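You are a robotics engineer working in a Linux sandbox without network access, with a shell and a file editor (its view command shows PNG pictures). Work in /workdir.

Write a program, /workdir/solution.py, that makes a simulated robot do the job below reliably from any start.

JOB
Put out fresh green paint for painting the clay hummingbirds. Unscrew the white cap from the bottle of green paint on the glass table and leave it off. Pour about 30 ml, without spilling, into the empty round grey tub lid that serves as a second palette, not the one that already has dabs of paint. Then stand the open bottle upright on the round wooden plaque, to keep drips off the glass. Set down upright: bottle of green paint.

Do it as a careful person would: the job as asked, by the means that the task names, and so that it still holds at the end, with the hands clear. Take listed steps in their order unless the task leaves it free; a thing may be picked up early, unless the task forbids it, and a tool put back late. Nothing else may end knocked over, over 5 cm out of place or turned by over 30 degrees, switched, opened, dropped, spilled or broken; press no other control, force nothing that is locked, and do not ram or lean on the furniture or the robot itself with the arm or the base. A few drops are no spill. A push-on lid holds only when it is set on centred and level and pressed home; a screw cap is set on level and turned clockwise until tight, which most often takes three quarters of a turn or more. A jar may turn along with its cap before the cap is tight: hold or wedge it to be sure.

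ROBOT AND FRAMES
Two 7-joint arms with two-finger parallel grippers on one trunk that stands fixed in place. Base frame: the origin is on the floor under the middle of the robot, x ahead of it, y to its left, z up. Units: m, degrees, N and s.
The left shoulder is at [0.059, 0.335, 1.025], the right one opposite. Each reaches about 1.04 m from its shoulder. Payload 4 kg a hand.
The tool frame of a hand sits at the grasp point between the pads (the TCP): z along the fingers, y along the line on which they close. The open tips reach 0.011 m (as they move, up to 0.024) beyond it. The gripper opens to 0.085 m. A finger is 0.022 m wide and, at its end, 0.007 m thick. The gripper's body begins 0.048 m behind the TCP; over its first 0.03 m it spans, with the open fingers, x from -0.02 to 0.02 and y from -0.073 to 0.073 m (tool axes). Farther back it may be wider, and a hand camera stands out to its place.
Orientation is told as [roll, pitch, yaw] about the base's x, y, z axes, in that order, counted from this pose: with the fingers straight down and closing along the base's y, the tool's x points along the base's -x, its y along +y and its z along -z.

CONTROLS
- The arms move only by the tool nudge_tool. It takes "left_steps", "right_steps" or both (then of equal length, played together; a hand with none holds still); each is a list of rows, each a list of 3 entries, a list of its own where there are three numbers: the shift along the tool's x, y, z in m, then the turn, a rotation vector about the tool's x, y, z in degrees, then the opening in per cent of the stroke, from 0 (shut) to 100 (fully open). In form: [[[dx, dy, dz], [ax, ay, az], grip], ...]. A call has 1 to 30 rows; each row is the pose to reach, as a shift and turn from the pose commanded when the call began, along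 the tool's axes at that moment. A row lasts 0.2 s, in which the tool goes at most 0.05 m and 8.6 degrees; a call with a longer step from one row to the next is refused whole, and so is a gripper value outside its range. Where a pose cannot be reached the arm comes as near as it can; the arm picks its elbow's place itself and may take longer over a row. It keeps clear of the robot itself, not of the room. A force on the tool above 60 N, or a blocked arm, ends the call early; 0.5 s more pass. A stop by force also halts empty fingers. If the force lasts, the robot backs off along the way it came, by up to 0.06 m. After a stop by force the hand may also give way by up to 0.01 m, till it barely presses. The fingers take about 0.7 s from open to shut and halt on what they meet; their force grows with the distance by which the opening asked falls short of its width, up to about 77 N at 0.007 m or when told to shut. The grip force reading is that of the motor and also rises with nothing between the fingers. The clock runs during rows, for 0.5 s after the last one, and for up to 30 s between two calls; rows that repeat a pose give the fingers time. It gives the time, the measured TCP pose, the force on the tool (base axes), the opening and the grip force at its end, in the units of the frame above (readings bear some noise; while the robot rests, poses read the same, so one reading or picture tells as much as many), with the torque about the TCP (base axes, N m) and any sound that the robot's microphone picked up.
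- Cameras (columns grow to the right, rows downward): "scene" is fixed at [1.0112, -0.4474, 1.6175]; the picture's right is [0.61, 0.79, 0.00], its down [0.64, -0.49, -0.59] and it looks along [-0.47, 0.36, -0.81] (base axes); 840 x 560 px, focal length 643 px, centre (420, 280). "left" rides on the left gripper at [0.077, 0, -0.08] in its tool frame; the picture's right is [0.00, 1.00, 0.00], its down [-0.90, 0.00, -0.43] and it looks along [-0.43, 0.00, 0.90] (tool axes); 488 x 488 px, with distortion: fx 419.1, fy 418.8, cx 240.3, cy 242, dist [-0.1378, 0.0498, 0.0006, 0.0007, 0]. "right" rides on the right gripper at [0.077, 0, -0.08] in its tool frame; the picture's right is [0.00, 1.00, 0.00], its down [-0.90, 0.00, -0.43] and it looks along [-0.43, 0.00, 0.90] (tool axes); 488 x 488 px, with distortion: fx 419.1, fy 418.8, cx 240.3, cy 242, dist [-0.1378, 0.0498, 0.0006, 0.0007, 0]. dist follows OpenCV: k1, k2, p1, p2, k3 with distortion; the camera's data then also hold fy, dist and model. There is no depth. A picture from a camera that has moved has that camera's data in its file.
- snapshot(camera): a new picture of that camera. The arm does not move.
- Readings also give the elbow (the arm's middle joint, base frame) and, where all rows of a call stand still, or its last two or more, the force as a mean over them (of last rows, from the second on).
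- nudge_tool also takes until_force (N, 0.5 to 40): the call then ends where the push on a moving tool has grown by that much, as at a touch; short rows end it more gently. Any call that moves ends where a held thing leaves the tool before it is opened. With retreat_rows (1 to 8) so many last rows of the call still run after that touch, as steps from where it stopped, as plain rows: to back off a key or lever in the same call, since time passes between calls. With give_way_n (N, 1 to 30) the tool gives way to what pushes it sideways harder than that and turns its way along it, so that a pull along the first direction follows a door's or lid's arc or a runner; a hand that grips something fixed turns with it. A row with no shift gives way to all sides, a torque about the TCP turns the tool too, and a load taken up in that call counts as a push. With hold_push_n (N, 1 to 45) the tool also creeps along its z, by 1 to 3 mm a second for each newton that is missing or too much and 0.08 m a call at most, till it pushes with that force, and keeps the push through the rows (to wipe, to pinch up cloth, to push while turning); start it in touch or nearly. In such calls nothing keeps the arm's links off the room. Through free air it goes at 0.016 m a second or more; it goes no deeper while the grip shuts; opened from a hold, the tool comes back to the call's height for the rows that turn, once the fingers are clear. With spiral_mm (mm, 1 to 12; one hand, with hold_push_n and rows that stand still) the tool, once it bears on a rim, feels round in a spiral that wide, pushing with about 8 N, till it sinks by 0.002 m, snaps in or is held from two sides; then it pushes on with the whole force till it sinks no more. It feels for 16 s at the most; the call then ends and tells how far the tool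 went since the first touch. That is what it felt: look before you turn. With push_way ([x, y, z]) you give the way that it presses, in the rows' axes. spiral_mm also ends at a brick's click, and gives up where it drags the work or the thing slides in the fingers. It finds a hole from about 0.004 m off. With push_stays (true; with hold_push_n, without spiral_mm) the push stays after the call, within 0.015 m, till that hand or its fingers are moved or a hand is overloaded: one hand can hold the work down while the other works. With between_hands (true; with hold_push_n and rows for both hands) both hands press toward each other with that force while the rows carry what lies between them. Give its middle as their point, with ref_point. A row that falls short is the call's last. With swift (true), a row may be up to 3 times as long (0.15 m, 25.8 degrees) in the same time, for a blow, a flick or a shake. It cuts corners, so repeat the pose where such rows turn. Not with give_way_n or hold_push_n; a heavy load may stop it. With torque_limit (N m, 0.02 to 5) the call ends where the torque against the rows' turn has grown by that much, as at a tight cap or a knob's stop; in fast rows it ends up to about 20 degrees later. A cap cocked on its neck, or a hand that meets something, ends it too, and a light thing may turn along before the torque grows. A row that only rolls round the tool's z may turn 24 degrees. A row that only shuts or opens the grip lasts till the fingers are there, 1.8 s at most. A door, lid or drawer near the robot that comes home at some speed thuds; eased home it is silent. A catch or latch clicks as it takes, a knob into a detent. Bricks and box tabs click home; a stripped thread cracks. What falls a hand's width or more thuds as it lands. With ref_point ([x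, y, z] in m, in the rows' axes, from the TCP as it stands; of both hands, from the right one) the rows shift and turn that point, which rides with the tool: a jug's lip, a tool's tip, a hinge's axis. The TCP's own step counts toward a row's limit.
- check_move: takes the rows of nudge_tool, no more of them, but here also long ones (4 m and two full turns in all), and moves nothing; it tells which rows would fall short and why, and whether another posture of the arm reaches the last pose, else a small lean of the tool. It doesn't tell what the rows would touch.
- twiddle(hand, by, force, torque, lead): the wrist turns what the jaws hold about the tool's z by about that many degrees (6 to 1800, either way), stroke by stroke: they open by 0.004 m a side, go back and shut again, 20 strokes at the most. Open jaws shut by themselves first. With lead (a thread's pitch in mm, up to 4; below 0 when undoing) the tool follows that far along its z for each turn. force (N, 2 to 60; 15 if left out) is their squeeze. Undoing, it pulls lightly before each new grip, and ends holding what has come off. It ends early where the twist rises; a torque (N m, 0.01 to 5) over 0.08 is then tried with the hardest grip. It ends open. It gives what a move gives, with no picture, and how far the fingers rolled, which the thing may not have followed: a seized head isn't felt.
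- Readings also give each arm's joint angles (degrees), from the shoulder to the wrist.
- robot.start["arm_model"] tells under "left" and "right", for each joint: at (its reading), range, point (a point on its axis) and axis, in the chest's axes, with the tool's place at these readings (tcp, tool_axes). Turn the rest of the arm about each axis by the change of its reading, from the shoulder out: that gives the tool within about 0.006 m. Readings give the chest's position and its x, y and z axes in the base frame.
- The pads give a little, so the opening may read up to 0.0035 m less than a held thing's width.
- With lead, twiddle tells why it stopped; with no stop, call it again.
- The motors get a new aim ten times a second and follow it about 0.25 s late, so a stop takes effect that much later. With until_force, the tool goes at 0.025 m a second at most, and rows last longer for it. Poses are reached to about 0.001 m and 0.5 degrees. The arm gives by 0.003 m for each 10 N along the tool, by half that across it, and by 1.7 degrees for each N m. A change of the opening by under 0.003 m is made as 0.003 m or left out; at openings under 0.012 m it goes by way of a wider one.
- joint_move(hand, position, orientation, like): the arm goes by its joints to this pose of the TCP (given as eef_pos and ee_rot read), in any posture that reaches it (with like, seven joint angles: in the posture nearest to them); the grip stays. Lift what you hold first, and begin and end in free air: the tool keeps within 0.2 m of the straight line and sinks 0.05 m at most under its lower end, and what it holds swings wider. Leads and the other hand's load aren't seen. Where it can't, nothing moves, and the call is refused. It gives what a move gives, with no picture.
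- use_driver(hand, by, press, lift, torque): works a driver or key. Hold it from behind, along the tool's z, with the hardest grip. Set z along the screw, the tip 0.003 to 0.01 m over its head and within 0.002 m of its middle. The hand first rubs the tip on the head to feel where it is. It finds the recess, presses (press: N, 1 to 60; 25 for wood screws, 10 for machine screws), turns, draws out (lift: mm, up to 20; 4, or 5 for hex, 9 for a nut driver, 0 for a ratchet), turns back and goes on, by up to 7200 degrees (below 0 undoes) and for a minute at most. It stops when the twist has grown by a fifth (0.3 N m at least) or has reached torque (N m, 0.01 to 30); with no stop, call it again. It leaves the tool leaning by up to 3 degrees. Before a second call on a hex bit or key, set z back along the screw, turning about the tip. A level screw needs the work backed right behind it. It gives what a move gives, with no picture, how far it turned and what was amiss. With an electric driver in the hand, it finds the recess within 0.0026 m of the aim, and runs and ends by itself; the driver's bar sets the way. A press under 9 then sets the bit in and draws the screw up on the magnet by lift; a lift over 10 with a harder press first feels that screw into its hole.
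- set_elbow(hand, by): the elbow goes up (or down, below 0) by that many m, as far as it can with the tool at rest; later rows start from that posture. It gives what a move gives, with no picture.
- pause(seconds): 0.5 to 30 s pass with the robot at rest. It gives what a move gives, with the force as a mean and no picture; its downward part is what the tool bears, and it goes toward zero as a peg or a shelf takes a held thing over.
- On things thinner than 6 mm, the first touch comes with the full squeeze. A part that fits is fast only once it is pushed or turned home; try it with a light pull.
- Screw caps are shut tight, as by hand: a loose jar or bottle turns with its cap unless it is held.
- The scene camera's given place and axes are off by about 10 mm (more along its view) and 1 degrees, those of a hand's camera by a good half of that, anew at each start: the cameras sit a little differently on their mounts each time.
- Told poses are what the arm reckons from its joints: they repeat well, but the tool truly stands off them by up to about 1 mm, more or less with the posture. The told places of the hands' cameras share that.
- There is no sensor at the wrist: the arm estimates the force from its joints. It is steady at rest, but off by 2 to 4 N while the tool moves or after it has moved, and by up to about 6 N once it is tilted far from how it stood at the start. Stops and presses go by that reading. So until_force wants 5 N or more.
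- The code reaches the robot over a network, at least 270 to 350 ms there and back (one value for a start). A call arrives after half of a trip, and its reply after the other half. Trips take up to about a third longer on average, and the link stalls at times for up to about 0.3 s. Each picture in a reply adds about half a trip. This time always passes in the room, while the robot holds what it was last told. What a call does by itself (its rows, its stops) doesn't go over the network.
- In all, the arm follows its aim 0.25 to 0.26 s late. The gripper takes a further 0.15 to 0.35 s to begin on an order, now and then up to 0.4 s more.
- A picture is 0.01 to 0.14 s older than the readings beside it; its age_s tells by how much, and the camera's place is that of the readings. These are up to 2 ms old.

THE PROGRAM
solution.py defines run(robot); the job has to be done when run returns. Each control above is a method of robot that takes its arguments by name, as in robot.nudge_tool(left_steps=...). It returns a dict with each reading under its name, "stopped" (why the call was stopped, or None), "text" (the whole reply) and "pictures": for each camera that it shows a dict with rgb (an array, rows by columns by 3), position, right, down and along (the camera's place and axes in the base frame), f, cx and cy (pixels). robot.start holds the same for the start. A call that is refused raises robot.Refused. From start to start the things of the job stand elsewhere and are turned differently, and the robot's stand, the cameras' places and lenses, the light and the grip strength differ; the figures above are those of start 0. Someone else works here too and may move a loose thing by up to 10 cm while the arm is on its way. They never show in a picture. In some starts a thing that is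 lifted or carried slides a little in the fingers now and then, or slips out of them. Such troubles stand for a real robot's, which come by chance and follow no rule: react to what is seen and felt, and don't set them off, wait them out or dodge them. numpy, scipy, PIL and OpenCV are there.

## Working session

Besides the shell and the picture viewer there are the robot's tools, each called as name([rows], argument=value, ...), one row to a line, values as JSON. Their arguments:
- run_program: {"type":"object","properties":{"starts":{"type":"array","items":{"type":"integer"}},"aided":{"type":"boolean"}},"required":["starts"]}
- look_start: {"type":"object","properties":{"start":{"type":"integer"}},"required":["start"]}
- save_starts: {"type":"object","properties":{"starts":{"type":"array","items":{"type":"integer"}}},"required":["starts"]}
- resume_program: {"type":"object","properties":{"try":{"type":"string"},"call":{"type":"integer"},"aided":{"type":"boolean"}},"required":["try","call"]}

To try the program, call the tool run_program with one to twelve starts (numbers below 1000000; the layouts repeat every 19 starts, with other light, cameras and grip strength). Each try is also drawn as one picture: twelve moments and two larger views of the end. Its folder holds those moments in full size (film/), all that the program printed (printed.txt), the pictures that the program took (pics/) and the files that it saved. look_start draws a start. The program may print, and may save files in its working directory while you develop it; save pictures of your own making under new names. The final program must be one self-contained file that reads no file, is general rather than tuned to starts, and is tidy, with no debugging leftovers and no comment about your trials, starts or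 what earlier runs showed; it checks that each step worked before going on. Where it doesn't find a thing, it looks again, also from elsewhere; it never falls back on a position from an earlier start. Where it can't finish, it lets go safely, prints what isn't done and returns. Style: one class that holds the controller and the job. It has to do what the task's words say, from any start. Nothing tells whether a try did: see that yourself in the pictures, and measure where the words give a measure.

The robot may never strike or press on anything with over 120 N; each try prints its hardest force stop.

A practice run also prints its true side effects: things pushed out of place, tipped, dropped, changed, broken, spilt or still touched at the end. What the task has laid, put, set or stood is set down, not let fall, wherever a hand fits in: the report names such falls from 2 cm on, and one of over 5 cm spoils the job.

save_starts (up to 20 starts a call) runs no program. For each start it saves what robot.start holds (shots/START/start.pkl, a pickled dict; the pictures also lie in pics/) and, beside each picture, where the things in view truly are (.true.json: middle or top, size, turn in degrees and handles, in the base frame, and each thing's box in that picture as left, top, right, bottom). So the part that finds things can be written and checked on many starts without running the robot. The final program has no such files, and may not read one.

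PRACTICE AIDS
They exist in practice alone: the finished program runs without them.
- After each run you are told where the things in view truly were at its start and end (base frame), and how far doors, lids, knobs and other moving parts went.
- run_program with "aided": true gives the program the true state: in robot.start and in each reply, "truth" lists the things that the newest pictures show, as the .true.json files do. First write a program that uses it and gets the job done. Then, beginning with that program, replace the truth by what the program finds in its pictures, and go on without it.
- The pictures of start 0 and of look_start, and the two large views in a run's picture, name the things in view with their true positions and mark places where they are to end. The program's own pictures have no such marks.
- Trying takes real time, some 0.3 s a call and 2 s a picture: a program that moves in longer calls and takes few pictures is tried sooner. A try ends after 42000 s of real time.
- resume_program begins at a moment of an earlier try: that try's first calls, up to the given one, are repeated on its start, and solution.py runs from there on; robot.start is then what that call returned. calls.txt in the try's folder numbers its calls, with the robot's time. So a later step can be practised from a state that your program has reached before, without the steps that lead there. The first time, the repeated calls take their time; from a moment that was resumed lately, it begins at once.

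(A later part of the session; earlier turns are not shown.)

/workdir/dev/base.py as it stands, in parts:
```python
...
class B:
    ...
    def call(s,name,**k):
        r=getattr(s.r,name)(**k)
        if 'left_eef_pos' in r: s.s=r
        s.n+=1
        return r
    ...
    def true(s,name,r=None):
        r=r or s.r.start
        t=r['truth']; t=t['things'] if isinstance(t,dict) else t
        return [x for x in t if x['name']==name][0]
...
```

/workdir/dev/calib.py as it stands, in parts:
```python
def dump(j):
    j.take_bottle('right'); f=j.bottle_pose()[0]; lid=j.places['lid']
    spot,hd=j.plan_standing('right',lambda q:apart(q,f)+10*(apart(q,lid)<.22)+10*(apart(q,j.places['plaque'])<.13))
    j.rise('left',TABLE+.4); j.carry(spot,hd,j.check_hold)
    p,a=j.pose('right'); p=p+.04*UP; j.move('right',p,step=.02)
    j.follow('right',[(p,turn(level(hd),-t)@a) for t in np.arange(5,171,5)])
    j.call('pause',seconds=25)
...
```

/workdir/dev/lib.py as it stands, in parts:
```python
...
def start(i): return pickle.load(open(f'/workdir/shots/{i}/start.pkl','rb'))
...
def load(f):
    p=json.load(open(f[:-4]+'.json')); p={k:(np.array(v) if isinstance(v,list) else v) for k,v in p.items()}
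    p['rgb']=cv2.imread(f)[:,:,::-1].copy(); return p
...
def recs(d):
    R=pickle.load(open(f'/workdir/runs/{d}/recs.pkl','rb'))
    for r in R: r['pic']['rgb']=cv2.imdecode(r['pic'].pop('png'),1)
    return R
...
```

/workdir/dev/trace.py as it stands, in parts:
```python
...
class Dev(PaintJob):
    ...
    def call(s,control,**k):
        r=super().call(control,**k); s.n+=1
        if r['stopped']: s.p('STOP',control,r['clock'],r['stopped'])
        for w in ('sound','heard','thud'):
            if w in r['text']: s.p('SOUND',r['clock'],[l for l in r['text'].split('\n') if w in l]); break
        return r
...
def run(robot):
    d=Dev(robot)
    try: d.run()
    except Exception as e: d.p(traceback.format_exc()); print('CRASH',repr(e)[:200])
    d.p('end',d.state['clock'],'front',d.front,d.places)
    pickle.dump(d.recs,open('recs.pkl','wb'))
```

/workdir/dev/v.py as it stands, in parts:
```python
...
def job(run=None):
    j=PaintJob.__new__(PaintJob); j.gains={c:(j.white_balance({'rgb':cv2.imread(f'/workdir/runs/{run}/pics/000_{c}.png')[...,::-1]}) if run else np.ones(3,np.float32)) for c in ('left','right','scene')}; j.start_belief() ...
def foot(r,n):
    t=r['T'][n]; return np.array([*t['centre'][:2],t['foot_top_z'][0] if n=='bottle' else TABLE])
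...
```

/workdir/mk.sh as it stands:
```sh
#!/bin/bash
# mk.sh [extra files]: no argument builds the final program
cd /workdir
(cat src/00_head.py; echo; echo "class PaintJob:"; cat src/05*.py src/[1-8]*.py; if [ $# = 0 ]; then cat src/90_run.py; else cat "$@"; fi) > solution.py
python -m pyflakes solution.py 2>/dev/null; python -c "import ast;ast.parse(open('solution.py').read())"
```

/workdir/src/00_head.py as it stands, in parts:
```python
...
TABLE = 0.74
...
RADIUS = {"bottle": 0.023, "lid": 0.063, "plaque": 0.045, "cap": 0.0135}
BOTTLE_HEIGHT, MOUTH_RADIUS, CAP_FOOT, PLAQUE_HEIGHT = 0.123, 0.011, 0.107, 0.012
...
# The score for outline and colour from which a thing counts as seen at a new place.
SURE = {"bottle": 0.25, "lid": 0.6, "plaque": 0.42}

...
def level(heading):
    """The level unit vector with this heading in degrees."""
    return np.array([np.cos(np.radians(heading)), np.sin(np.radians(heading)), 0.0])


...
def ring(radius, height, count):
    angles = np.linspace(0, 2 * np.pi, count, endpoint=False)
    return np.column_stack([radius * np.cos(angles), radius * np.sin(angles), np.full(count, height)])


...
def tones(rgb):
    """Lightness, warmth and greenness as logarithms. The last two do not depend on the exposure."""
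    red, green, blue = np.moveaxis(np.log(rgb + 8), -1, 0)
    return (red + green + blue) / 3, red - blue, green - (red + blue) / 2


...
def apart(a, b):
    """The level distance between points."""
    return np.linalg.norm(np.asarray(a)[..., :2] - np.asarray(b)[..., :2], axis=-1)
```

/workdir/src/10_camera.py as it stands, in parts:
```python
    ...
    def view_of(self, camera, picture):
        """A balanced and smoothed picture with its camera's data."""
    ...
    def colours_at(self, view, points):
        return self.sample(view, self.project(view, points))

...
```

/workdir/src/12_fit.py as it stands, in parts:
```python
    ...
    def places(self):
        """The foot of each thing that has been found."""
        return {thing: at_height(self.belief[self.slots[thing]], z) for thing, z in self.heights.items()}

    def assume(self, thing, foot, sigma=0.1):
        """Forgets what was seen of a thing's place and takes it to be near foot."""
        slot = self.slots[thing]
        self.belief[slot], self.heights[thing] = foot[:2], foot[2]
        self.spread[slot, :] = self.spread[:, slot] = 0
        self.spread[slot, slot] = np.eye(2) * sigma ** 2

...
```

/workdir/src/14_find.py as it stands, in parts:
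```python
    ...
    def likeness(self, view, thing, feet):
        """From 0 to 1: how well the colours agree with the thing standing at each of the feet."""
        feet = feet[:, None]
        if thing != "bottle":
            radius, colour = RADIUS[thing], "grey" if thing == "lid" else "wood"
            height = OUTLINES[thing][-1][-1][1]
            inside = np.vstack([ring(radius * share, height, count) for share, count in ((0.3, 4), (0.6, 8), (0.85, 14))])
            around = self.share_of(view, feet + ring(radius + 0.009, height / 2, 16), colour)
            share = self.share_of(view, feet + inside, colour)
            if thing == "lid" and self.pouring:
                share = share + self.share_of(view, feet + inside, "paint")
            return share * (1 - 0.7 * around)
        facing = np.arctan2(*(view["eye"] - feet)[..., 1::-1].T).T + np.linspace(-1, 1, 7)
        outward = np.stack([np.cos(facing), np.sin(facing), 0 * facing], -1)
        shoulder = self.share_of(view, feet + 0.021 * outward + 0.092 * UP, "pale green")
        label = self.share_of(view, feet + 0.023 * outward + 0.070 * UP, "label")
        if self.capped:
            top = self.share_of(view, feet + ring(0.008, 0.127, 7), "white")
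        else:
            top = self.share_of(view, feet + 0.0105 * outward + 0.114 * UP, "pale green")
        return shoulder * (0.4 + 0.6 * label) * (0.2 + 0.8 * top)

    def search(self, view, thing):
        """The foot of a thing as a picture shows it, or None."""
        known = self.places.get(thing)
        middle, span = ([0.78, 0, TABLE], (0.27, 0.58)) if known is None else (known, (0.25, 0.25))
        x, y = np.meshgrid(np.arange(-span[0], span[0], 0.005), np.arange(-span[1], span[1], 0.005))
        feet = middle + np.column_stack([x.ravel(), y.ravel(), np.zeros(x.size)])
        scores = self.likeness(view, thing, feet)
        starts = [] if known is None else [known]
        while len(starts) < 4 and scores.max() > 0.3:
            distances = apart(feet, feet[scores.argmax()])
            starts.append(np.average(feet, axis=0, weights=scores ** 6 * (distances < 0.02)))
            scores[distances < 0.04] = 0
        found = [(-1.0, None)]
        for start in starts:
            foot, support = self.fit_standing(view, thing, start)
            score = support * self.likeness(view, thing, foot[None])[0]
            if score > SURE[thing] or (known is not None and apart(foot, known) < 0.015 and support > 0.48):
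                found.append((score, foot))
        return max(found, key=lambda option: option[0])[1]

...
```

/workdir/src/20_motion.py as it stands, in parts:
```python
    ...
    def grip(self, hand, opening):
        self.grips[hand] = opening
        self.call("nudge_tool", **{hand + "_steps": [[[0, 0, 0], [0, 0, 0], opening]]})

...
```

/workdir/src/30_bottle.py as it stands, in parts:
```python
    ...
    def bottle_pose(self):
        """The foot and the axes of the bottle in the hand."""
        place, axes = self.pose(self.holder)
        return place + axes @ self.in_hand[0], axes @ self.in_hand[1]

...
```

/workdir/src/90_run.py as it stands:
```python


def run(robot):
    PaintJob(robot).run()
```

```bash
cd /workdir && python - <<'E'
p='src/14_find.py'; s=open(p).read()
s=s.replace('''            if score > SURE[thing] or (known is not None and apart(foot, known) < 0.015 and support > 0.48):
                found.append((score, foot))
''','''            in_place = known is not None and apart(foot, known) < 0.015 and support > 0.46
            if (score > SURE[thing] or in_place) and abs(foot[2] - TABLE) < 0.06:
                found.append((score, foot))
''')
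s=s.replace('''            inside = np.vstack([ring(radius * share, height, count) for share, count in ((0.3, 4), (0.6, 8), (0.85, 14))])
''','''            inside = np.vstack([ring(radius * share, height, int(16 * share + 0.5)) for share in (0.3, 0.6, 0.85)])
''')
open(p,'w').write(s)
p='src/00_head.py'; s=open(p).read()
s=s.replace('SURE = {"bottle": 0.25, "lid": 0.6, "plaque": 0.42}','SURE = {"bottle": 0.25, "lid": 0.6, "plaque": 0.38}')
open(p,'w').write(s)
E
cat > dev/force.py <<'E'


class Force(Dev):
    def __init__(s,robot):
        super().__init__(robot); s.rng=np.random.default_rng(int(abs(robot.start['left_eef_pos'][0])*1e4)); g=s.rng
        s.blind=int(g.integers(0,4)); s.left=g.random()<.45; s.slip=int(g.integers(1,9)) if g.random()<.5 else -1; s.shifted=set(); s.nchk=0
        print('FORCE blind',s.blind,'left',s.left,'slip',s.slip)
    def shift(s,th,away=False):
        if th in s.shifted: return
        s.shifted.add(th); p=s.places[th]
        for _ in range(200):
            d=level(s.rng.uniform(-180,180))*s.rng.uniform(.03,.1); q=p+d
            if s.front-.01<q[0]<max(s.front+.17,p[0]) and not (away and d[0]>0 and abs(d[1])<.09) and all(apart(q,o)>RADIUS[t]+RADIUS[th]+.02 for t,o in s.places.items() if t!=th): break
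        s.belief[s.slots[th]]+=d[:2]; s.p('SHIFT',th,d); print('SHIFT',th,d.round(3))
    def approach(s,hand):
        s.shift('bottle',True); return super().approach(hand)
    def sight(s,view,th):
        if th=='bottle' and 'bottle' in s.shifted and s.blind>0: s.blind-=1; s.p('blind'); return True
        return super().sight(view,th)
    def best_hand(s,cost):
        if s.left and s.capped and cost('left')<5: return 'left'
        return super().best_hand(cost)
    def plan_pour(s,hand):
        s.shift('lid'); return super().plan_pour(hand)
    def stand_on_plaque(s):
        s.shift('plaque'); return super().stand_on_plaque()
    def check_firm_hold(s):
        s.nchk+=1
        if s.nchk==s.slip and s.tilt==0:
            s.p('SLIP'); print('SLIP at',s.state['clock']); s.grip(s.holder,60.); s.call('pause',seconds=1)
        super().check_firm_hold()
def run(robot):
    d=Force(robot)
    try: d.run()
    except Exception as e: d.p(traceback.format_exc()); print('CRASH',repr(e)[:200])
    d.p('end',d.state['clock'],'front',d.front,d.places)
    pickle.dump(d.recs,open('recs.pkl','wb'))
E
./mk.sh dev/trace.py dev/force.py
```

```text
(no output)
```

run_program(starts=[57,59,60,61,62,64,66,67,68,70,73,74], aided=true)

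```text
start 57: the program ran to its end; ended at 358 s after 179 calls; force stops 0; side effects: none; picture: runs/018_start57/film.png
truly, at the start (base frame, m): bottle of green paint middle [0.643, 0.093, 0.801], turned -91.0 degrees; spare tub lid middle [0.668, 0.294, 0.745], turned -1.0 degrees; round wooden plaque middle [0.696, -0.409, 0.746], turned 95.0 degrees; bottle cap middle [0.643, 0.093, 0.857], turned -91.0 degrees
truly, at the end (base frame, m): bottle of green paint middle [0.698, -0.403, 0.813], turned -87.0 degrees; spare tub lid middle [0.668, 0.294, 0.745], turned -1.0 degrees; round wooden plaque middle [0.696, -0.409, 0.746], turned 95.0 degrees; bottle cap middle [0.908, -0.23, 0.857], turned -100.0 degrees; bottle cap middle [0.905, -0.295, 0.857], turned -80.0 degrees; bottle of orange paint middle [0.908, -0.23, 0.801], turned -100.0 degrees; bottle of yellow paint middle [0.905, -0.295, 0.801], turned -80.0 degrees; bottle cap middle [0.962, -0.285, 0.857], turned -70.0 degrees; used-up paint tub middle [0.9, -0.605, 0.755], turned 20.0 degrees; turntable plate middle [0.97, -0.48, 0.787], turned to -0.0 degrees (shut 0.0, open 360.0); bottle of blue paint middle [0.962, -0.285, 0.801], turned -70.0 degrees; painting turntable middle [0.97, -0.48, 0.76], turned 0.0 degrees
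truly, parts that move: turntable plate turns from 0 (shut) to 360 (open) degrees: -0 at the start, -0 to -0 on the way, -0 at the end; ink pad lid turns from 0 (shut) to 180 (open) degrees: -0 at the start, -0 to -0 on the way, -0 at the end
FORCE blind 0 left False slip -1
SHIFT bottle [-0.004 -0.056  0.   ]
SHIFT lid [0.044 0.025 0.   ]
SHIFT plaque [ 0.06  -0.004  0.   ]
Done, with about 30 ml of paint in the lid.

start 59: the program ran to its end; ended at 332 s after 173 calls; force stops 0; side effects: none; picture: runs/018_start59/film.png
truly, at the start (base frame, m): bottle of green paint middle [0.691, -0.131, 0.801], turned 73.0 degrees; spare tub lid middle [0.797, 0.203, 0.745], turned -165.0 degrees; round wooden plaque middle [0.794, -0.351, 0.746], turned 90.0 degrees; bottle cap middle [0.691, -0.131, 0.857], turned 73.0 degrees
truly, at the end (base frame, m): bottle of green paint middle [0.794, -0.345, 0.813], turned 75.0 degrees; spare tub lid middle [0.797, 0.203, 0.745], turned -165.0 degrees; round wooden plaque middle [0.794, -0.351, 0.746], turned 90.0 degrees; bottle cap middle [0.958, -0.18, 0.857], turned -100.0 degrees; bottle cap middle [0.955, -0.245, 0.857], turned -80.0 degrees; bottle of orange paint middle [0.958, -0.18, 0.801], turned -100.0 degrees; bottle of yellow paint middle [0.955, -0.245, 0.801], turned -80.0 degrees; bottle cap middle [1.012, -0.235, 0.857], turned -70.0 degrees; bottle of blue paint middle [1.012, -0.235, 0.801], turned -70.0 degrees; turntable plate middle [1.02, -0.43, 0.787], turned to -0.0 degrees (shut 0.0, open 360.0); used-up paint tub middle [0.95, -0.555, 0.755], turned 20.0 degrees; painting turntable middle [1.02, -0.43, 0.76], turned 0.0 degrees
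truly, parts that move: turntable plate turns from 0 (shut) to 360 (open) degrees: -0 at the start, -0 to -0 on the way, -0 at the end; ink pad lid turns from 0 (shut) to 180 (open) degrees: -0 at the start, -0 to -0 on the way, -0 at the end
FORCE blind 0 left False slip 4
SHIFT bottle [-0.009 -0.097  0.   ]
SHIFT lid [ 0.035 -0.038  0.   ]
SLIP at 152.1
Setback in pouring the paint (about 0 ml are in the lid): the bottle is not in the fingers.
SHIFT plaque [0.037 0.008 0.   ]
Done, with about 31 ml of paint in the lid.

start 60: the program ran to its end; ended at 311 s after 167 calls; force stops 0; side effects: none; picture: runs/018_start60/film.png
truly, at the start (base frame, m): bottle of green paint middle [0.672, 0.145, 0.801], turned -142.0 degrees; spare tub lid middle [0.843, -0.069, 0.745], turned 33.0 degrees; round wooden plaque middle [0.678, -0.312, 0.746], turned -158.0 degrees; bottle cap middle [0.672, 0.145, 0.857], turned -142.0 degrees
truly, at the end (base frame, m): bottle of green paint middle [0.676, -0.309, 0.813], turned -134.0 degrees; spare tub lid middle [0.843, -0.069, 0.745], turned 33.0 degrees; round wooden plaque middle [0.678, -0.312, 0.746], turned -158.0 degrees; bottle cap middle [0.905, -0.295, 0.857], turned -80.0 degrees; bottle cap middle [0.908, -0.23, 0.857], turned -100.0 degrees; bottle of yellow paint middle [0.905, -0.295, 0.801], turned -80.0 degrees; bottle of orange paint middle [0.908, -0.23, 0.801], turned -100.0 degrees; bottle cap middle [0.962, -0.285, 0.857], turned -70.0 degrees; bottle of blue paint middle [0.962, -0.285, 0.801], turned -70.0 degrees; turntable plate middle [0.97, -0.48, 0.787], turned to -0.0 degrees (shut 0.0, open 360.0); painting turntable middle [0.97, -0.48, 0.76], turned 0.0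 degrees
truly, parts that move: turntable plate turns from 0 (shut) to 360 (open) degrees: -0 at the start, -0 to -0 on the way, -0 at the end
FORCE blind 3 left False slip -1
SHIFT bottle [-0.016  0.033  0.   ]
SHIFT lid [-0.039 -0.001  0.   ]
SHIFT plaque [-0.049 -0.007  0.   ]
Done, with about 29 ml of paint in the lid.

start 61: the program ran to its end; ended at 351 s after 189 calls; force stops 0; side effects: none; picture: runs/018_start61/film.png
truly, at the start (base frame, m): bottle of green paint middle [0.869, 0.038, 0.801], turned -60.0 degrees; spare tub lid middle [0.756, 0.342, 0.745], turned -44.0 degrees; round wooden plaque middle [0.756, -0.266, 0.746], turned 4.0 degrees; bottle cap middle [0.869, 0.038, 0.857], turned -60.0 degrees
truly, at the end (base frame, m): bottle of green paint middle [0.755, -0.263, 0.813], turned -70.0 degrees; spare tub lid middle [0.756, 0.342, 0.745], turned -44.0 degrees; round wooden plaque middle [0.756, -0.266, 0.746], turned 4.0 degrees; bottle cap middle [0.682, -0.186, 0.749], turned -33.0 degrees; bottle cap middle [0.908, -0.13, 0.857], turned -100.0 degrees; bottle cap middle [0.905, -0.195, 0.857], turned -80.0 degrees; bottle of yellow paint middle [0.905, -0.195, 0.801], turned -80.0 degrees; bottle of orange paint middle [0.908, -0.13, 0.801], turned -100.0 degrees; bottle cap middle [0.962, -0.185, 0.857], turned -70.0 degrees; bottle of blue paint middle [0.962, -0.185, 0.801], turned -70.0 degrees; turntable plate middle [0.97, -0.38, 0.787], turned to -0.0 degrees (shut 0.0, open 360.0); painting turntable middle [0.97, -0.38, 0.76], turned 0.0 degrees; used-up paint tub middle [0.9, -0.505, 0.755], turned 20.0 degrees
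truly, parts that move: turntable plate turns from 0 (shut) to 360 (open) degrees: -0 at the start, -0 to -0 on the way, -0 at the end; ink pad lid turns from 0 (shut) to 180 (open) degrees: -0 at the start, -0 to -0 on the way, -0 at the end
FORCE blind 2 left True slip -1
SHIFT bottle [-0.067  0.064  0.   ]
Setback in pouring the paint (about 0 ml are in the lid): the right hand does not reach [0.58  0.234 1.054].
SHIFT lid [-0.001 -0.041  0.   ]
SHIFT plaque [-0.016 -0.053  0.   ]
Done, with about 31 ml of paint in the lid.

start 62: the program ran to its end; ended at 396 s after 191 calls; force stops 0; side effects: none; picture: runs/018_start62/film.png
truly, at the start (base frame, m): bottle of green paint middle [0.674, -0.033, 0.801], turned 139.0 degrees; spare tub lid middle [0.761, 0.254, 0.745], turned -109.0 degrees; round wooden plaque middle [0.81, -0.143, 0.746], turned 156.0 degrees; bottle cap middle [0.674, -0.033, 0.857], turned 139.0 degrees; bottle cap middle [0.905, -0.245, 0.857], turned -80.0 degrees; bottle cap middle [0.908, -0.18, 0.857], turned -100.0 degrees
truly, at the end (base frame, m): bottle of green paint middle [0.809, -0.139, 0.813], turned 118.0 degrees; spare tub lid middle [0.761, 0.254, 0.745], turned -109.0 degrees; round wooden plaque middle [0.81, -0.143, 0.746], turned 156.0 degrees; bottle cap middle [0.908, -0.18, 0.857], turned -100.0 degrees; bottle cap middle [0.905, -0.245, 0.857], turned -80.0 degrees; bottle of orange paint middle [0.908, -0.18, 0.801], turned -100.0 degrees; bottle of yellow paint middle [0.905, -0.245, 0.801], turned -80.0 degrees; bottle cap middle [0.962, -0.235, 0.857], turned -70.0 degrees; bottle cap middle [0.628, 0.17, 0.749], turned -143.0 degrees; bottle of blue paint middle [0.962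, -0.235, 0.801], turned -70.0 degrees; wooden stirring stick middle [0.918, 0.239, 0.814], turned 8.0 degrees; brush jar middle [0.93, 0.23, 0.797], turned 0.0 degrees; bare clay hummingbird middle [1.023, 0.13, 0.764], turned -160.0 degrees; turntable plate middle [0.97, -0.43, 0.787], turned to -0.0 degrees (shut 0.0, open 360.0); pot lid middle [0.925, 0.38, 0.787], turned -90.0 degrees; painting turntable middle [0.97, -0.43, 0.76], turned 0.0 degrees
truly, parts that move: turntable plate turns from 0 (shut) to 360 (open) degrees: -0 at the start, -0 to -0 on the way, -0 at the end
FORCE blind 3 left False slip 7
SHIFT bottle [-0.014 -0.098  0.   ]
SHIFT lid [ 0.023 -0.089  0.   ]
SLIP at 208.1
Setback in pouring the paint (about 0 ml are in the lid): the bottle is not in the fingers.
SHIFT plaque [-0.088 -0.016  0.   ]
Done, with about 32 ml of paint in the lid.

start 64: the program ran to its end; ended at 366 s after 191 calls; force stops 0; side effects: none; picture: runs/018_start64/film.png
truly, at the start (base frame, m): bottle of green paint middle [0.703, 0.05, 0.801], turned 27.0 degrees; spare tub lid middle [0.808, 0.169, 0.745], turned 88.0 degrees; round wooden plaque middle [0.733, -0.214, 0.746], turned -46.0 degrees; bottle cap middle [0.703, 0.05, 0.857], turned 27.0 degrees
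truly, at the end (base frame, m): bottle of green paint middle [0.736, -0.209, 0.813], turned 5.0 degrees; spare tub lid middle [0.808, 0.169, 0.745], turned 88.0 degrees; round wooden plaque middle [0.733, -0.214, 0.746], turned -46.0 degrees; bottle cap middle [0.958, -0.18, 0.857], turned -100.0 degrees; bottle cap middle [0.955, -0.245, 0.857], turned -80.0 degrees; bottle cap middle [0.672, 0.24, 0.749], turned -11.0 degrees; bottle of orange paint middle [0.958, -0.18, 0.801], turned -100.0 degrees; bottle of yellow paint middle [0.955, -0.245, 0.801], turned -80.0 degrees; bottle cap middle [1.012, -0.235, 0.857], turned -70.0 degrees; wooden stirring stick middle [0.968, 0.239, 0.814], turned 8.0 degrees; bottle of blue paint middle [1.012, -0.235, 0.801], turned -70.0 degrees; brush jar middle [0.98, 0.23, 0.797], turned 0.0 degrees
truly, parts that move: turntable plate turns from 0 (shut) to 360 (open) degrees: -0 at the start, -0 to -0 on the way, -0 at the end
FORCE blind 2 left False slip -1
SHIFT bottle [-0.024 -0.045  0.   ]
SHIFT lid [-0.018  0.073  0.   ]
SHIFT plaque [ 0.009 -0.033  0.   ]
Done, with about 30 ml of paint in the lid.

start 66: the program ran to its end; ended at 321 s after 161 calls; force stops 0; side effects: none; picture: runs/018_start66/film.png
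truly, at the start (base frame, m): bottle of green paint middle [0.68, 0.092, 0.801], turned -62.0 degrees; spare tub lid middle [0.789, -0.045, 0.745], turned -50.0 degrees; round wooden plaque middle [0.754, -0.239, 0.746], turned -133.0 degrees; bottle cap middle [0.68, 0.092, 0.857], turned -62.0 degrees
truly, at the end (base frame, m): bottle of green paint middle [0.755, -0.236, 0.813], turned -66.0 degrees; spare tub lid middle [0.787, -0.053, 0.745], turned -48.0 degrees; round wooden plaque middle [0.754, -0.239, 0.746], turned -133.0 degrees; bottle cap middle [0.908, -0.23, 0.857], turned -100.0 degrees; bottle cap middle [0.905, -0.295, 0.857], turned -80.0 degrees; bottle of orange paint middle [0.908, -0.23, 0.801], turned -100.0 degrees; bottle of yellow paint middle [0.905, -0.295, 0.801], turned -80.0 degrees; bottle cap middle [0.962, -0.285, 0.857], turned -70.0 degrees; bottle of blue paint middle [0.962, -0.285, 0.801], turned -70.0 degrees; bottle cap middle [0.629, 0.209, 0.749], turned -111.0 degrees; wooden stirring stick middle [0.918, 0.189, 0.814], turned 8.0 degrees; brush jar middle [0.93, 0.18, 0.797], turned 0.0 degrees; turntable plate middle [0.97, -0.48, 0.787], turned to -0.0 degrees (shut 0.0, open 360.0); bare clay hummingbird middle [1.023, 0.08, 0.764], turned -160.0 degrees
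truly, parts that move: turntable plate turns from 0 (shut) to 360 (open) degrees: -0 at the start, -0 to -0 on the way, -0 at the end
FORCE blind 3 left False slip 3
SHIFT bottle [-0.054 -0.008  0.   ]
SHIFT lid [-0.023 -0.025  0.   ]
SLIP at 156.5
Setback in pouring the paint (about 0 ml are in the lid): the bottle is not in the fingers.
SHIFT plaque [ 0.007 -0.046  0.   ]
Done, with about 31 ml of paint in the lid.

start 67: the program ran to its end; ended at 358 s after 178 calls; force stops 0; side effects: none; picture: runs/018_start67/film.png
truly, at the start (base frame, m): bottle of green paint middle [0.633, -0.015, 0.801], turned 151.0 degrees; spare tub lid middle [0.811, 0.03, 0.745], turned -88.0 degrees; round wooden plaque middle [0.667, -0.146, 0.746], turned 7.0 degrees; bottle cap middle [0.633, -0.015, 0.857], turned 151.0 degrees
truly, at the end (base frame, m): bottle of green paint middle [0.667, -0.141, 0.813], turned 128.0 degrees; spare tub lid middle [0.811, 0.03, 0.745], turned -88.0 degrees; round wooden plaque middle [0.667, -0.146, 0.746], turned 7.0 degrees; bottle cap middle [0.634, -0.25, 0.749], turned 172.0 degrees; wooden stirring stick middle [0.918, 0.189, 0.814], turned 8.0 degrees; brush jar middle [0.93, 0.18, 0.797], turned 0.0 degrees; bottle cap middle [0.908, -0.23, 0.857], turned -100.0 degrees; bottle cap middle [0.905, -0.295, 0.857], turned -80.0 degrees; bottle of orange paint middle [0.908, -0.23, 0.801], turned -100.0 degrees; bottle of yellow paint middle [0.905, -0.295, 0.801], turned -80.0 degrees; pot lid middle [0.925, 0.33, 0.787], turned -90.0 degrees; bare clay hummingbird middle [1.023, 0.08, 0.764], turned -160.0 degrees; bottle cap middle [0.962, -0.285, 0.857], turned -70.0 degrees; pot of red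 paint middle [0.925, 0.33, 0.765], turned -90.0 degrees
truly, parts that move: turntable plate turns from 0 (shut) to 360 (open) degrees: -0 at the start, -0 to -0 on the way, -0 at the end
FORCE blind 2 left True slip 2
SHIFT bottle [0.025 0.092 0.   ]
SHIFT lid [-0.015  0.033  0.   ]
SLIP at 169.7
Setback in pouring the paint (about 0 ml are in the lid): the bottle is not in the fingers.
SHIFT plaque [0.062 0.068 0.   ]
Done, with about 31 ml of paint in the lid.

start 68: the program ran to its end; ended at 378 s after 195 calls; force stops 0; side effects: none; picture: runs/018_start68/film.png
truly, at the start (base frame, m): bottle of green paint middle [0.635, 0.04, 0.801], turned -52.0 degrees; spare tub lid middle [0.733, 0.266, 0.745], turned -73.0 degrees; round wooden plaque middle [0.638, -0.334, 0.746], turned 116.0 degrees; bottle cap middle [0.635, 0.04, 0.857], turned -52.0 degrees
truly, at the end (base frame, m): bottle of green paint middle [0.635, -0.333, 0.813], turned -25.0 degrees; spare tub lid middle [0.733, 0.266, 0.745], turned -73.0 degrees; round wooden plaque middle [0.638, -0.334, 0.746], turned 116.0 degrees; bottle cap middle [0.588, -0.12, 0.749], turned -19.0 degrees; bottle cap middle [0.855, -0.295, 0.857], turned -80.0 degrees; bottle of yellow paint middle [0.855, -0.295, 0.801], turned -80.0 degrees; bottle cap middle [0.858, -0.23, 0.857], turned -100.0 degrees; bottle of orange paint middle [0.858, -0.23, 0.801], turned -100.0 degrees; bottle cap middle [0.912, -0.285, 0.857], turned -70.0 degrees; bottle of blue paint middle [0.912, -0.285, 0.801], turned -70.0 degrees; turntable plate middle [0.92, -0.48, 0.787], turned to -0.0 degrees (shut 0.0, open 360.0); used-up paint tub middle [0.85, -0.605, 0.755], turned 20.0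 degrees; painting turntable middle [0.92, -0.48, 0.76], turned 0.0 degrees
truly, parts that move: turntable plate turns from 0 (shut) to 360 (open) degrees: -0 at the start, -0 to -0 on the way, -0 at the end; ink pad lid turns from 0 (shut) to 180 (open) degrees: -0 at the start, -0 to -0 on the way, -0 at the end
FORCE blind 2 left True slip 3
SHIFT bottle [-0.028 -0.075  0.   ]
Setback in pouring the paint (about 0 ml are in the lid): the right hand does not reach [0.555 0.164 1.054].
SHIFT lid [-0.043  0.053  0.   ]
SLIP at 202.8
Setback in pouring the paint (about 0 ml are in the lid): the bottle is not in the fingers.
SHIFT plaque [0.013 0.06  0.   ]
Done, with about 28 ml of paint in the lid.

start 70: the program ran to its end; ended at 312 s after 164 calls; force stops 0; side effects: none; picture: runs/018_start70/film.png
truly, at the start (base frame, m): bottle of green paint middle [0.829, 0.019, 0.801], turned 12.0 degrees; spare tub lid middle [0.684, 0.306, 0.745], turned -77.0 degrees; round wooden plaque middle [0.806, -0.394, 0.746], turned -127.0 degrees; bottle cap middle [0.829, 0.019, 0.857], turned 12.0 degrees; bottle cap middle [0.908, -0.18, 0.857], turned -100.0 degrees; bottle cap middle [0.905, -0.245, 0.857], turned -80.0 degrees
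truly, at the end (base frame, m): bottle of green paint middle [0.803, -0.39, 0.813], turned -14.0 degrees; spare tub lid middle [0.684, 0.306, 0.745], turned -77.0 degrees; round wooden plaque middle [0.806, -0.394, 0.746], turned -127.0 degrees; bottle cap middle [0.908, -0.18, 0.857], turned -100.0 degrees; bottle cap middle [0.905, -0.245, 0.857], turned -80.0 degrees; bottle cap middle [0.962, -0.235, 0.857], turned -70.0 degrees; bottle of orange paint middle [0.908, -0.18, 0.801], turned -100.0 degrees; bottle of yellow paint middle [0.905, -0.245, 0.801], turned -80.0 degrees; turntable plate middle [0.97, -0.43, 0.787], turned to -0.0 degrees (shut 0.0, open 360.0); bottle of blue paint middle [0.962, -0.235, 0.801], turned -70.0 degrees; used-up paint tub middle [0.9, -0.555, 0.755], turned 20.0 degrees; painting turntable middle [0.97, -0.43, 0.76], turned 0.0 degrees
truly, parts that move: turntable plate turns from 0 (shut) to 360 (open) degrees: -0 at the start, -0 to -0 on the way, -0 at the end; ink pad lid turns from 0 (shut) to 180 (open) degrees: -0 at the start, -0 to -0 on the way, -0 at the end
FORCE blind 0 left False slip 8
SHIFT bottle [-0.03  -0.094  0.   ]
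SHIFT lid [-0.01  -0.068  0.   ]
SHIFT plaque [-0.073  0.035  0.   ]
Done, with about 31 ml of paint in the lid.

start 73: the program ran to its end; ended at 348 s after 189 calls; force stops 0; side effects: none; picture: runs/018_start73/film.png
truly, at the start (base frame, m): bottle of green paint middle [0.814, -0.004, 0.801], turned -150.0 degrees; spare tub lid middle [0.772, 0.219, 0.745], turned 35.0 degrees; round wooden plaque middle [0.69, -0.172, 0.746], turned 49.0 degrees; bottle cap middle [0.814, -0.004, 0.857], turned -150.0 degrees; bottle cap middle [0.905, -0.195, 0.857], turned -80.0 degrees; bottle cap middle [0.908, -0.13, 0.857], turned -100.0 degrees; bottle of yellow paint middle [0.905, -0.195, 0.801], turned -80.0 degrees; bottle of orange paint middle [0.908, -0.13, 0.801], turned -100.0 degrees
truly, at the end (base frame, m): bottle of green paint middle [0.69, -0.169, 0.813], turned -166.0 degrees; spare tub lid middle [0.772, 0.219, 0.745], turned 35.0 degrees; round wooden plaque middle [0.69, -0.172, 0.746], turned 49.0 degrees; bottle cap middle [0.633, -0.26, 0.749], turned -119.0 degrees; bottle cap middle [0.908, -0.13, 0.857], turned -100.0 degrees; bottle cap middle [0.905, -0.195, 0.857], turned -80.0 degrees; bottle of yellow paint middle [0.905, -0.195, 0.801], turned -80.0 degrees; bottle of orange paint middle [0.908, -0.13, 0.801], turned -100.0 degrees; bottle cap middle [0.962, -0.185, 0.857], turned -70.0 degrees; wooden stirring stick middle [0.918, 0.289, 0.814], turned 8.0 degrees; bottle of blue paint middle [0.962, -0.185, 0.801], turned -70.0 degrees; brush jar middle [0.93, 0.28, 0.797], turned 0.0 degrees
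truly, parts that move: turntable plate turns from 0 (shut) to 360 (open) degrees: -0 at the start, -0 to -0 on the way, -0 at the end; ink pad lid turns from 0 (shut) to 180 (open) degrees: -0 at the start, -0 to -0 on the way, -0 at the end
FORCE blind 1 left True slip -1
SHIFT bottle [-0.034 -0.045  0.   ]
Setback in pouring the paint (about 0 ml are in the lid): the right hand does not reach [0.588 0.128 1.054].
SHIFT lid [ 0.03  -0.069  0.   ]
SHIFT plaque [ 0.081 -0.007  0.   ]
Done, with about 32 ml of paint in the lid.

start 74: the program ran to its end; ended at 368 s after 191 calls; force stops 0; side effects: none; picture: runs/018_start74/film.png
truly, at the start (base frame, m): bottle of green paint middle [0.658, -0.22, 0.801], turned -65.0 degrees; spare tub lid middle [0.674, -0.032, 0.745], turned -66.0 degrees; round wooden plaque middle [0.689, -0.36, 0.746], turned -82.0 degrees; bottle cap middle [0.658, -0.22, 0.857], turned -65.0 degrees
truly, at the end (base frame, m): bottle of green paint middle [0.684, -0.357, 0.813], turned -77.0 degrees; spare tub lid middle [0.674, -0.032, 0.745], turned -66.0 degrees; round wooden plaque middle [0.689, -0.36, 0.746], turned -82.0 degrees; bottle cap middle [0.905, -0.295, 0.857], turned -80.0 degrees; bottle of yellow paint middle [0.905, -0.295, 0.801], turned -80.0 degrees; bottle cap middle [0.908, -0.23, 0.857], turned -100.0 degrees; bottle of orange paint middle [0.908, -0.23, 0.801], turned -100.0 degrees; bottle cap middle [0.962, -0.285, 0.857], turned -70.0 degrees; bottle of blue paint middle [0.962, -0.285, 0.801], turned -70.0 degrees; turntable plate middle [0.97, -0.48, 0.787], turned to -0.0 degrees (shut 0.0, open 360.0); used-up paint tub middle [0.9, -0.605, 0.755], turned 20.0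 degrees; painting turntable middle [0.97, -0.48, 0.76], turned 0.0 degrees
truly, parts that move: turntable plate turns from 0 (shut) to 360 (open) degrees: -0 at the start, -0 to -0 on the way, -0 at the end
FORCE blind 1 left False slip -1
SHIFT bottle [-0.014  0.048  0.   ]
SHIFT lid [0.075 0.045 0.   ]
SHIFT plaque [-0.028  0.076  0.   ]
Done, with about 29 ml of paint in the lid.
```

```bash
cd /workdir; ls src dev; sed -n '/> pour/,/> dose/p' runs/018_start66/log.txt | cut -c1-170 | head -60; for d in runs/018_*; do echo $d $(grep -E "^ *> (find|put_bottle_down|let_go|approach)" $d/log.txt | awk '{print $2 ($2=="find"?":"$6:"")}' | tr '\n' ' '); done
```

```text
dev:
A.py
B.py
a.jpg
b.jpg
ba.py
base.py
c.jpg
calib.py
crop.py
dump.py
e1.py
e2.py
e3.py
e4.py
e5.py
e6.py
force.py
hand.py
lay.py
lib.py
log.txt
m0.jpg
m12.jpg
m18.jpg
m6.jpg
mont.py
mounts.pkl
mt.py
plantest.py
pud.py
show.py
skel.py
t1.py
t10.py
t11.py
t2.py
t3.py
t4.py
t5.py
t6.py
t7.py
t8.py
t9.py
t9b.py
top.py
trace.py
v.py
wb.pkl
wb.py
wb2.py
wb3.py
wb4.py

src:
00_head.py
05_init.py
10_camera.py
12_fit.py
14_find.py
20_motion.py
30_bottle.py
40_job.py
90_run.py
> pour 140.4 call 50
  > find 140.4 call 50 lid
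    sight #17 left lid True [0.7905, -0.0451, 0.74] moved 1.4 err [1.5, -0.1] [(0.99, 0.99), (0.99, 0.99)]
  SHIFT lid [-0.023, -0.0245, 0.0]
  > carry 148.3 call 53 [0.7694, -0.0805, 0.74]
    hold #18 150.9 op 0.0432 slid [-0.9, 0.3, 3.1] lean [-0.0, 0.2, -0.0] [0.72] err [-1.3, -0.9, 0.0] tilt 1.0 1
    hold #19 153.7 op 0.0428 slid [-0.5, 0.3, 1.8] lean [-0.0, -0.4, -0.0] [0.68] err [-1.1, -0.7, -0.4] tilt 0.8 1
    SLIP
    hold #19 160.0 op 0.0517 slid [-0.5, 0.3, 1.8] lean [-0.0, -0.4, -0.0] [] err [44.7, -83.4, -0.4] tilt 0.3 1
    EXC RuntimeError('the bottle is not in the fingers')
  EXC RuntimeError('the bottle is not in the fingers')
> let_go 160.0 call 60
  > release 161.1 call 61
> pour 167.1 call 64
  > find 167.1 call 64 lid
    sight #20 right lid False [0.7675, -0.0696, 0.74] moved 0.0 err  [(0.5, 0.7), (0.48, 0.68)]
    sight #21 scene lid False None  err  [(0.45, 0.78), (0.23, 0.42)]
    sight #22 right lid True [0.7887, -0.0536, 0.74]  err [1.7, -0.6] [(0.64, 0.8), (0.15, 0.32)]
  > approach 181.6 call 71 right
    sight #23 right bottle True [0.7688, -0.0853, 0.74] moved 5.1 err [-0.2, -1.3] [(0.77, 0.77), (0.77, 0.77)]
    sight #24 right bottle True [0.769, -0.085, 0.74] moved 0.4 err [-0.0, -1.0] [(0.66, 0.73), (0.66, 0.73)]
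    sight #25 right bottle True [0.769, -0.085, 0.74] moved 0.1 err [0.0, -1.0] [(0.76, 0.79), (0.76, 0.79)]
    sight #26 right bottle True [0.7689, -0.085, 0.74] moved 0.1 err [-0.1, -1.0] [(0.66, 0.79), (0.66, 0.79)]
    sight #27 right bottle True [0.7685, -0.0851, 0.74] moved 0.4 err [-0.5, -1.1] [(0.62, 0.67), (0.61, 0.67)]
  > close_on_bottle 197.2 call 82 right
    sight #28 right bottle True [0.7685, -0.0851, 0.74] moved 0.3 err [-1.5, -1.1] [(0.48, 0.73), (0.48, 0.73)]
    hold #29 200.3 op 0.0432 slid [-0.2, 0.7, -1.0] lean [0.0, 0.1, -0.0] [0.73] err [-1.6, -1.3, -1.2] tilt 0.2 0
  > carry 200.3 call 85 [0.7901, -0.0642, 0.74]
    hold #30 203.7 op 0.0432 slid [0.0, 0.7, -0.5] lean [0.0, 0.2, 0.0] [0.74] err [-1.6, -0.8, -0.7] tilt 0.2 0
    hold #31 205.9 op 0.0432 slid [0.3, 0.2, -1.2] lean [-0.0, 0.1, 0.0] [0.71] err [-1.0, -1.4, -1.2] tilt 0.3 1
  hold #32 217.4 op 0.0432 slid [0.0, 1.3, -0.7] lean [-0.0, -0.1, 0.0] [0.64] err [-0.9, -2.2, 1.0] tilt 45.0 45
  sight #33 left lid True [0.7864, -0.0535, 0.74] moved 1.7 err [-0.6, -0.5] [(0.7, 0.94), (0.69, 0.93)]
  > dose 217.4 call 94 [0.7864, -0.0535, 0.74]
runs/018_start57 approach approach find:lid put_bottle_down find:lid approach
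runs/018_start59 approach approach find:lid let_go find:lid approach
runs/018_start60 approach approach find:lid
runs/018_start61 approach approach find:lid let_go find:lid approach
runs/018_start62 approach find:bottle approach find:lid let_go find:lid approach
runs/018_start64 approach approach find:lid put_bottle_down find:lid approach
runs/018_start66 approach approach find:lid let_go find:lid approach
runs/018_start67 approach find:bottle approach find:lid let_go find:lid approach
runs/018_start68 approach approach find:lid let_go find:lid approach let_go find:lid approach
runs/018_start70 approach approach find:lid
runs/018_start73 approach approach find:lid let_go find:lid approach
runs/018_start74 approach approach find:lid put_bottle_down find:lid approach
```

View /workdir/runs/018_start66/film.png

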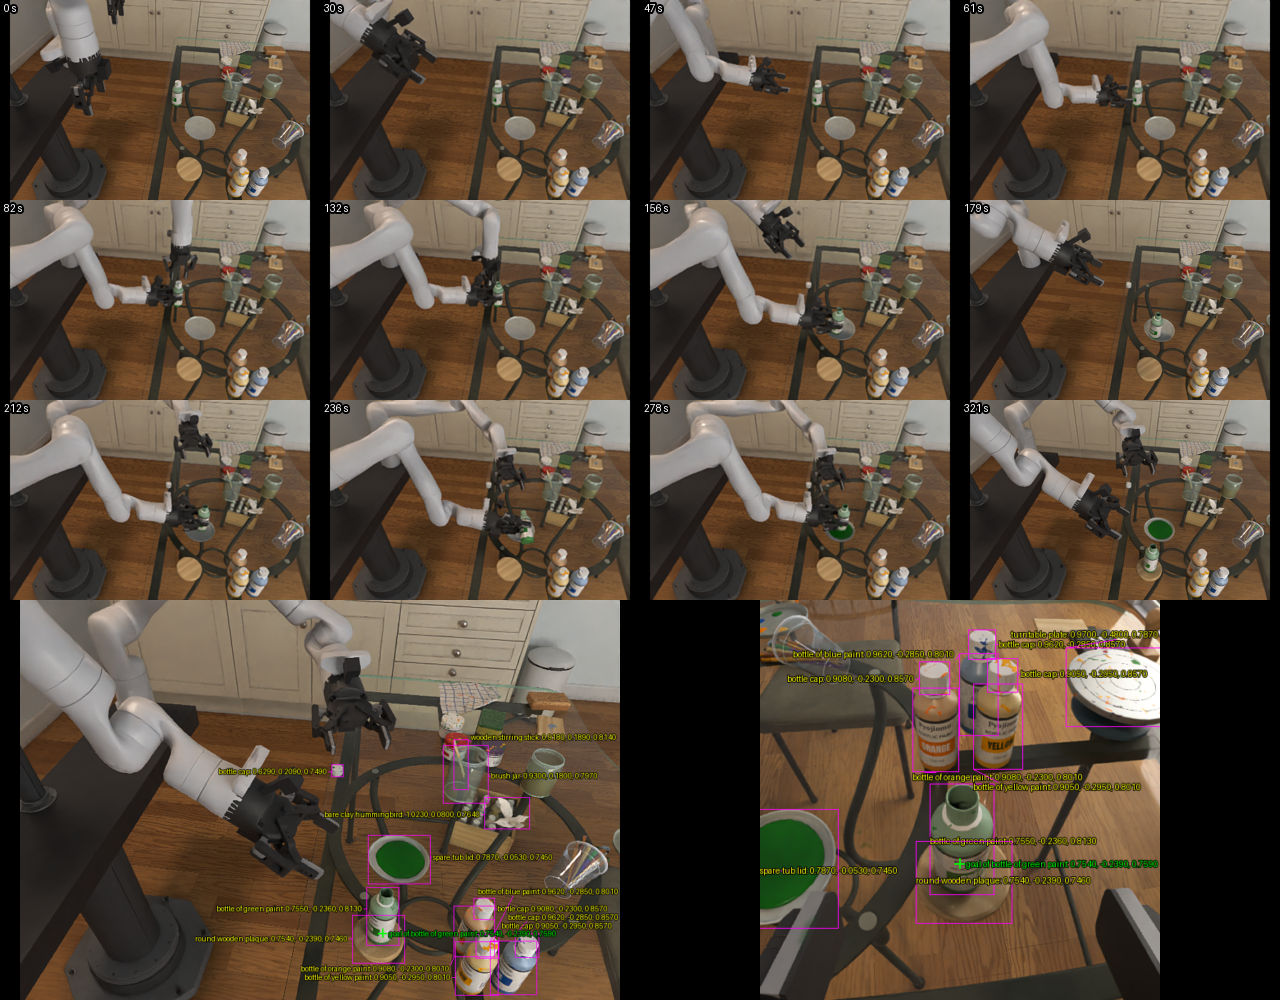

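```bash
cd /workdir/dev; python - <<'E'
from lib import *
import glob
seen={}
for i in range(19):
    for f in glob.glob(f'/workdir/shots/{i}/pics/*.true.json'):
        for t in json.load(open(f))['things']:
            if any(w in t['name'] for w in ('palette','tub','plaque','stamp','block')): seen.setdefault(t['name'],[]).append(t['centre'])
for n,c in seen.items(): c=np.array(c); print(n,len(c),c.min(0),c.max(0))
E
cat > wb5.py <<'E'
from v import *
import sys
runs=sorted(d.split('/')[-2] for d in glob.glob('/workdir/runs/*/recs.pkl') if d.split('/')[-2][:3] in ('017','018'))[int(sys.argv[1])::2]
F={'lid':[],'plaque':[]}
for run in runs:
    R=recs(run); P=dict(R[-1]['places'])
    pick=[n for n,r in enumerate(R) if r['tag'] in ('survey','overlook','find','pour','stand_on_plaque')]
    for n in pick:
        r=R[n]
        for th in F:
            j=job(run); j.belief=r['belief'].copy(); j.pouring=True; v=j.view_of(r['cam'],r['pic']); fits=[]
            if n%2: j.assume(th,P[th]+[.08,0,0])
            o=j.fit_standing
            def fs(view,thing,foot):
                f,s=o(view,thing,foot); fits.append((s*j.likeness(view,thing,f[None])[0],s,f)); return f,s
            j.fit_standing=fs; j.search(v,th)
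            for k,(sc,s,f) in enumerate(fits):
                if apart(f,P[th])>.04 and abs(f[2]-TABLE)<.06: F[th].append((round(float(sc),2),round(s,2),run,n,r['tag'],f.round(2).tolist(),bool(n%2 and k==0)))
for th in F:
    print(th,len(F[th]))
    for x in sorted(F[th])[::-1][:4]: print('  score',x)
    for x in sorted([x for x in F[th] if x[-1]],key=lambda x:-x[1])[:3]: print('  in-place support',x)
E
(python wb5.py 0 > /tmp/o0 & python wb5.py 1 > /tmp/o1; wait); cat /tmp/o0 /tmp/o1
```

```text
spare tub lid 57 [ 0.668 -0.069  0.745] [0.92  0.342 0.745]
round wooden plaque 57 [ 0.638 -0.409  0.746] [ 0.81  -0.107  0.746]
lid 263
  score (0.4, 0.64, '018_start57', 76, 'stand_on_plaque', [0.93, -0.45, 0.8], False)
  score (0.34, 0.6, '017_start69', 64, 'stand_on_plaque', [0.88, -0.59, 0.73], False)
  score (0.34, 0.59, '018_start62', 82, 'stand_on_plaque', [0.85, -0.55, 0.73], False)
  score (0.33, 0.53, '018_start62', 82, 'stand_on_plaque', [0.83, -0.56, 0.73], False)
  in-place support (0.03, 0.37, '017_start79', 13, 'overlook', [0.96, -0.02, 0.74], True)
  in-place support (0.04, 0.37, '018_start66', 1, 'survey', [0.9, -0.09, 0.78], True)
  in-place support (0.06, 0.36, '018_start60', 1, 'survey', [0.95, -0.07, 0.73], True)
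plaque 271
  score (0.25, 0.46, '018_start57', 36, 'pour', [0.58, -0.27, 0.74], False)
  score (0.25, 0.46, '018_start57', 36, 'pour', [0.58, -0.27, 0.74], False)
  score (0.24, 0.45, '018_start57', 36, 'pour', [0.58, -0.27, 0.74], False)
  score (0.24, 0.34, '017_start77', 1, 'survey', [0.88, -0.48, 0.73], False)
  in-place support (0.0, 0.41, '018_start57', 79, 'stand_on_plaque', [0.75, -0.35, 0.78], True)
  in-place support (0.0, 0.39, '018_start68', 75, 'stand_on_plaque', [0.69, -0.45, 0.73], True)
  in-place support (0.0, 0.34, '018_start73', 35, 'pour', [0.77, -0.1, 0.77], True)
lid 243
  score (0.35, 0.58, '018_start64', 84, 'stand_on_plaque', [0.86, -0.57, 0.72], False)
  score (0.34, 0.47, '018_start61', 21, 'overlook', [1.12, 0.15, 0.71], False)
  score (0.31, 0.55, '018_start74', 26, 'pour', [0.7, -0.61, 0.73], False)
  score (0.3, 0.54, '018_start74', 26, 'pour', [0.77, -0.37, 0.73], False)
  in-place support (0.01, 0.42, '018_start61', 39, 'pour', [0.89, 0.34, 0.72], True)
  in-place support (0.05, 0.39, '018_start67', 79, 'stand_on_plaque', [0.96, 0.05, 0.7], True)
  in-place support (0.03, 0.37, '017_start74', 1, 'survey', [0.84, -0.16, 0.7], True)
plaque 225
  score (0.2, 0.32, '018_start61', 39, 'pour', [0.78, -0.45, 0.69], False)
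  score (0.2, 0.3, '017_start80', 18, 'overlook', [1.06, 0.05, 0.74], False)
  score (0.19, 0.25, '018_start67', 79, 'stand_on_plaque', [0.96, -0.39, 0.72], False)
  score (0.17, 0.3, '018_start59', 18, 'overlook', [0.88, 0.19, 0.76], False)
  in-place support (0.02, 0.36, '018_start74', 77, 'stand_on_plaque', [0.76, -0.37, 0.75], True)
  in-place support (0.1, 0.34, '017_start76', 1, 'survey', [0.74, -0.41, 0.76], True)
  in-place support (0.0, 0.34, '018_start74', 85, 'stand_on_plaque', [0.78, -0.37, 0.73], True)
```

```bash
cd /workdir/dev; cat > t12.py <<'E'
from v import *
runs=sorted(d.split('/')[-2] for d in glob.glob('/workdir/runs/*/recs.pkl') if d.split('/')[-2][:3] in ('014','016','017','018'))
A=[];B=[]
for run in runs:
    R=pickle.load(open(f'/workdir/runs/{run}/recs.pkl','rb'))
    n=[i for i,r in enumerate(R) if r['tag']=='unscrew'][0]
    for out,r in ((A,R[n]),(B,R[n-1])):
        r['pic']['rgb']=cv2.imdecode(r['pic']['png'],1)
        j=job(run); j.belief=r['belief']; j.state=r['state']; j.holder=r['cam']; j.in_hand=r['in_hand']
        f,a=j.bottle_pose(); side=f+np.array([[-MOUTH_RADIUS,y,z] for y in (-.003,.003) for z in (.111,.114,.117)])@a.T
        out.append(np.median(tones(j.colours_at(j.view_of(r['cam'],r['pic']),side))[2]))
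print('bare',np.sort(A)[:6].round(3),np.median(A),'capped',np.sort(B)[::-1][:6].round(3))
E
python t12.py
```

```text
bare [0.17  0.186 0.187 0.19  0.192 0.192] 0.201002 capped [0.032 0.029 0.028 0.027 0.027 0.026]
```

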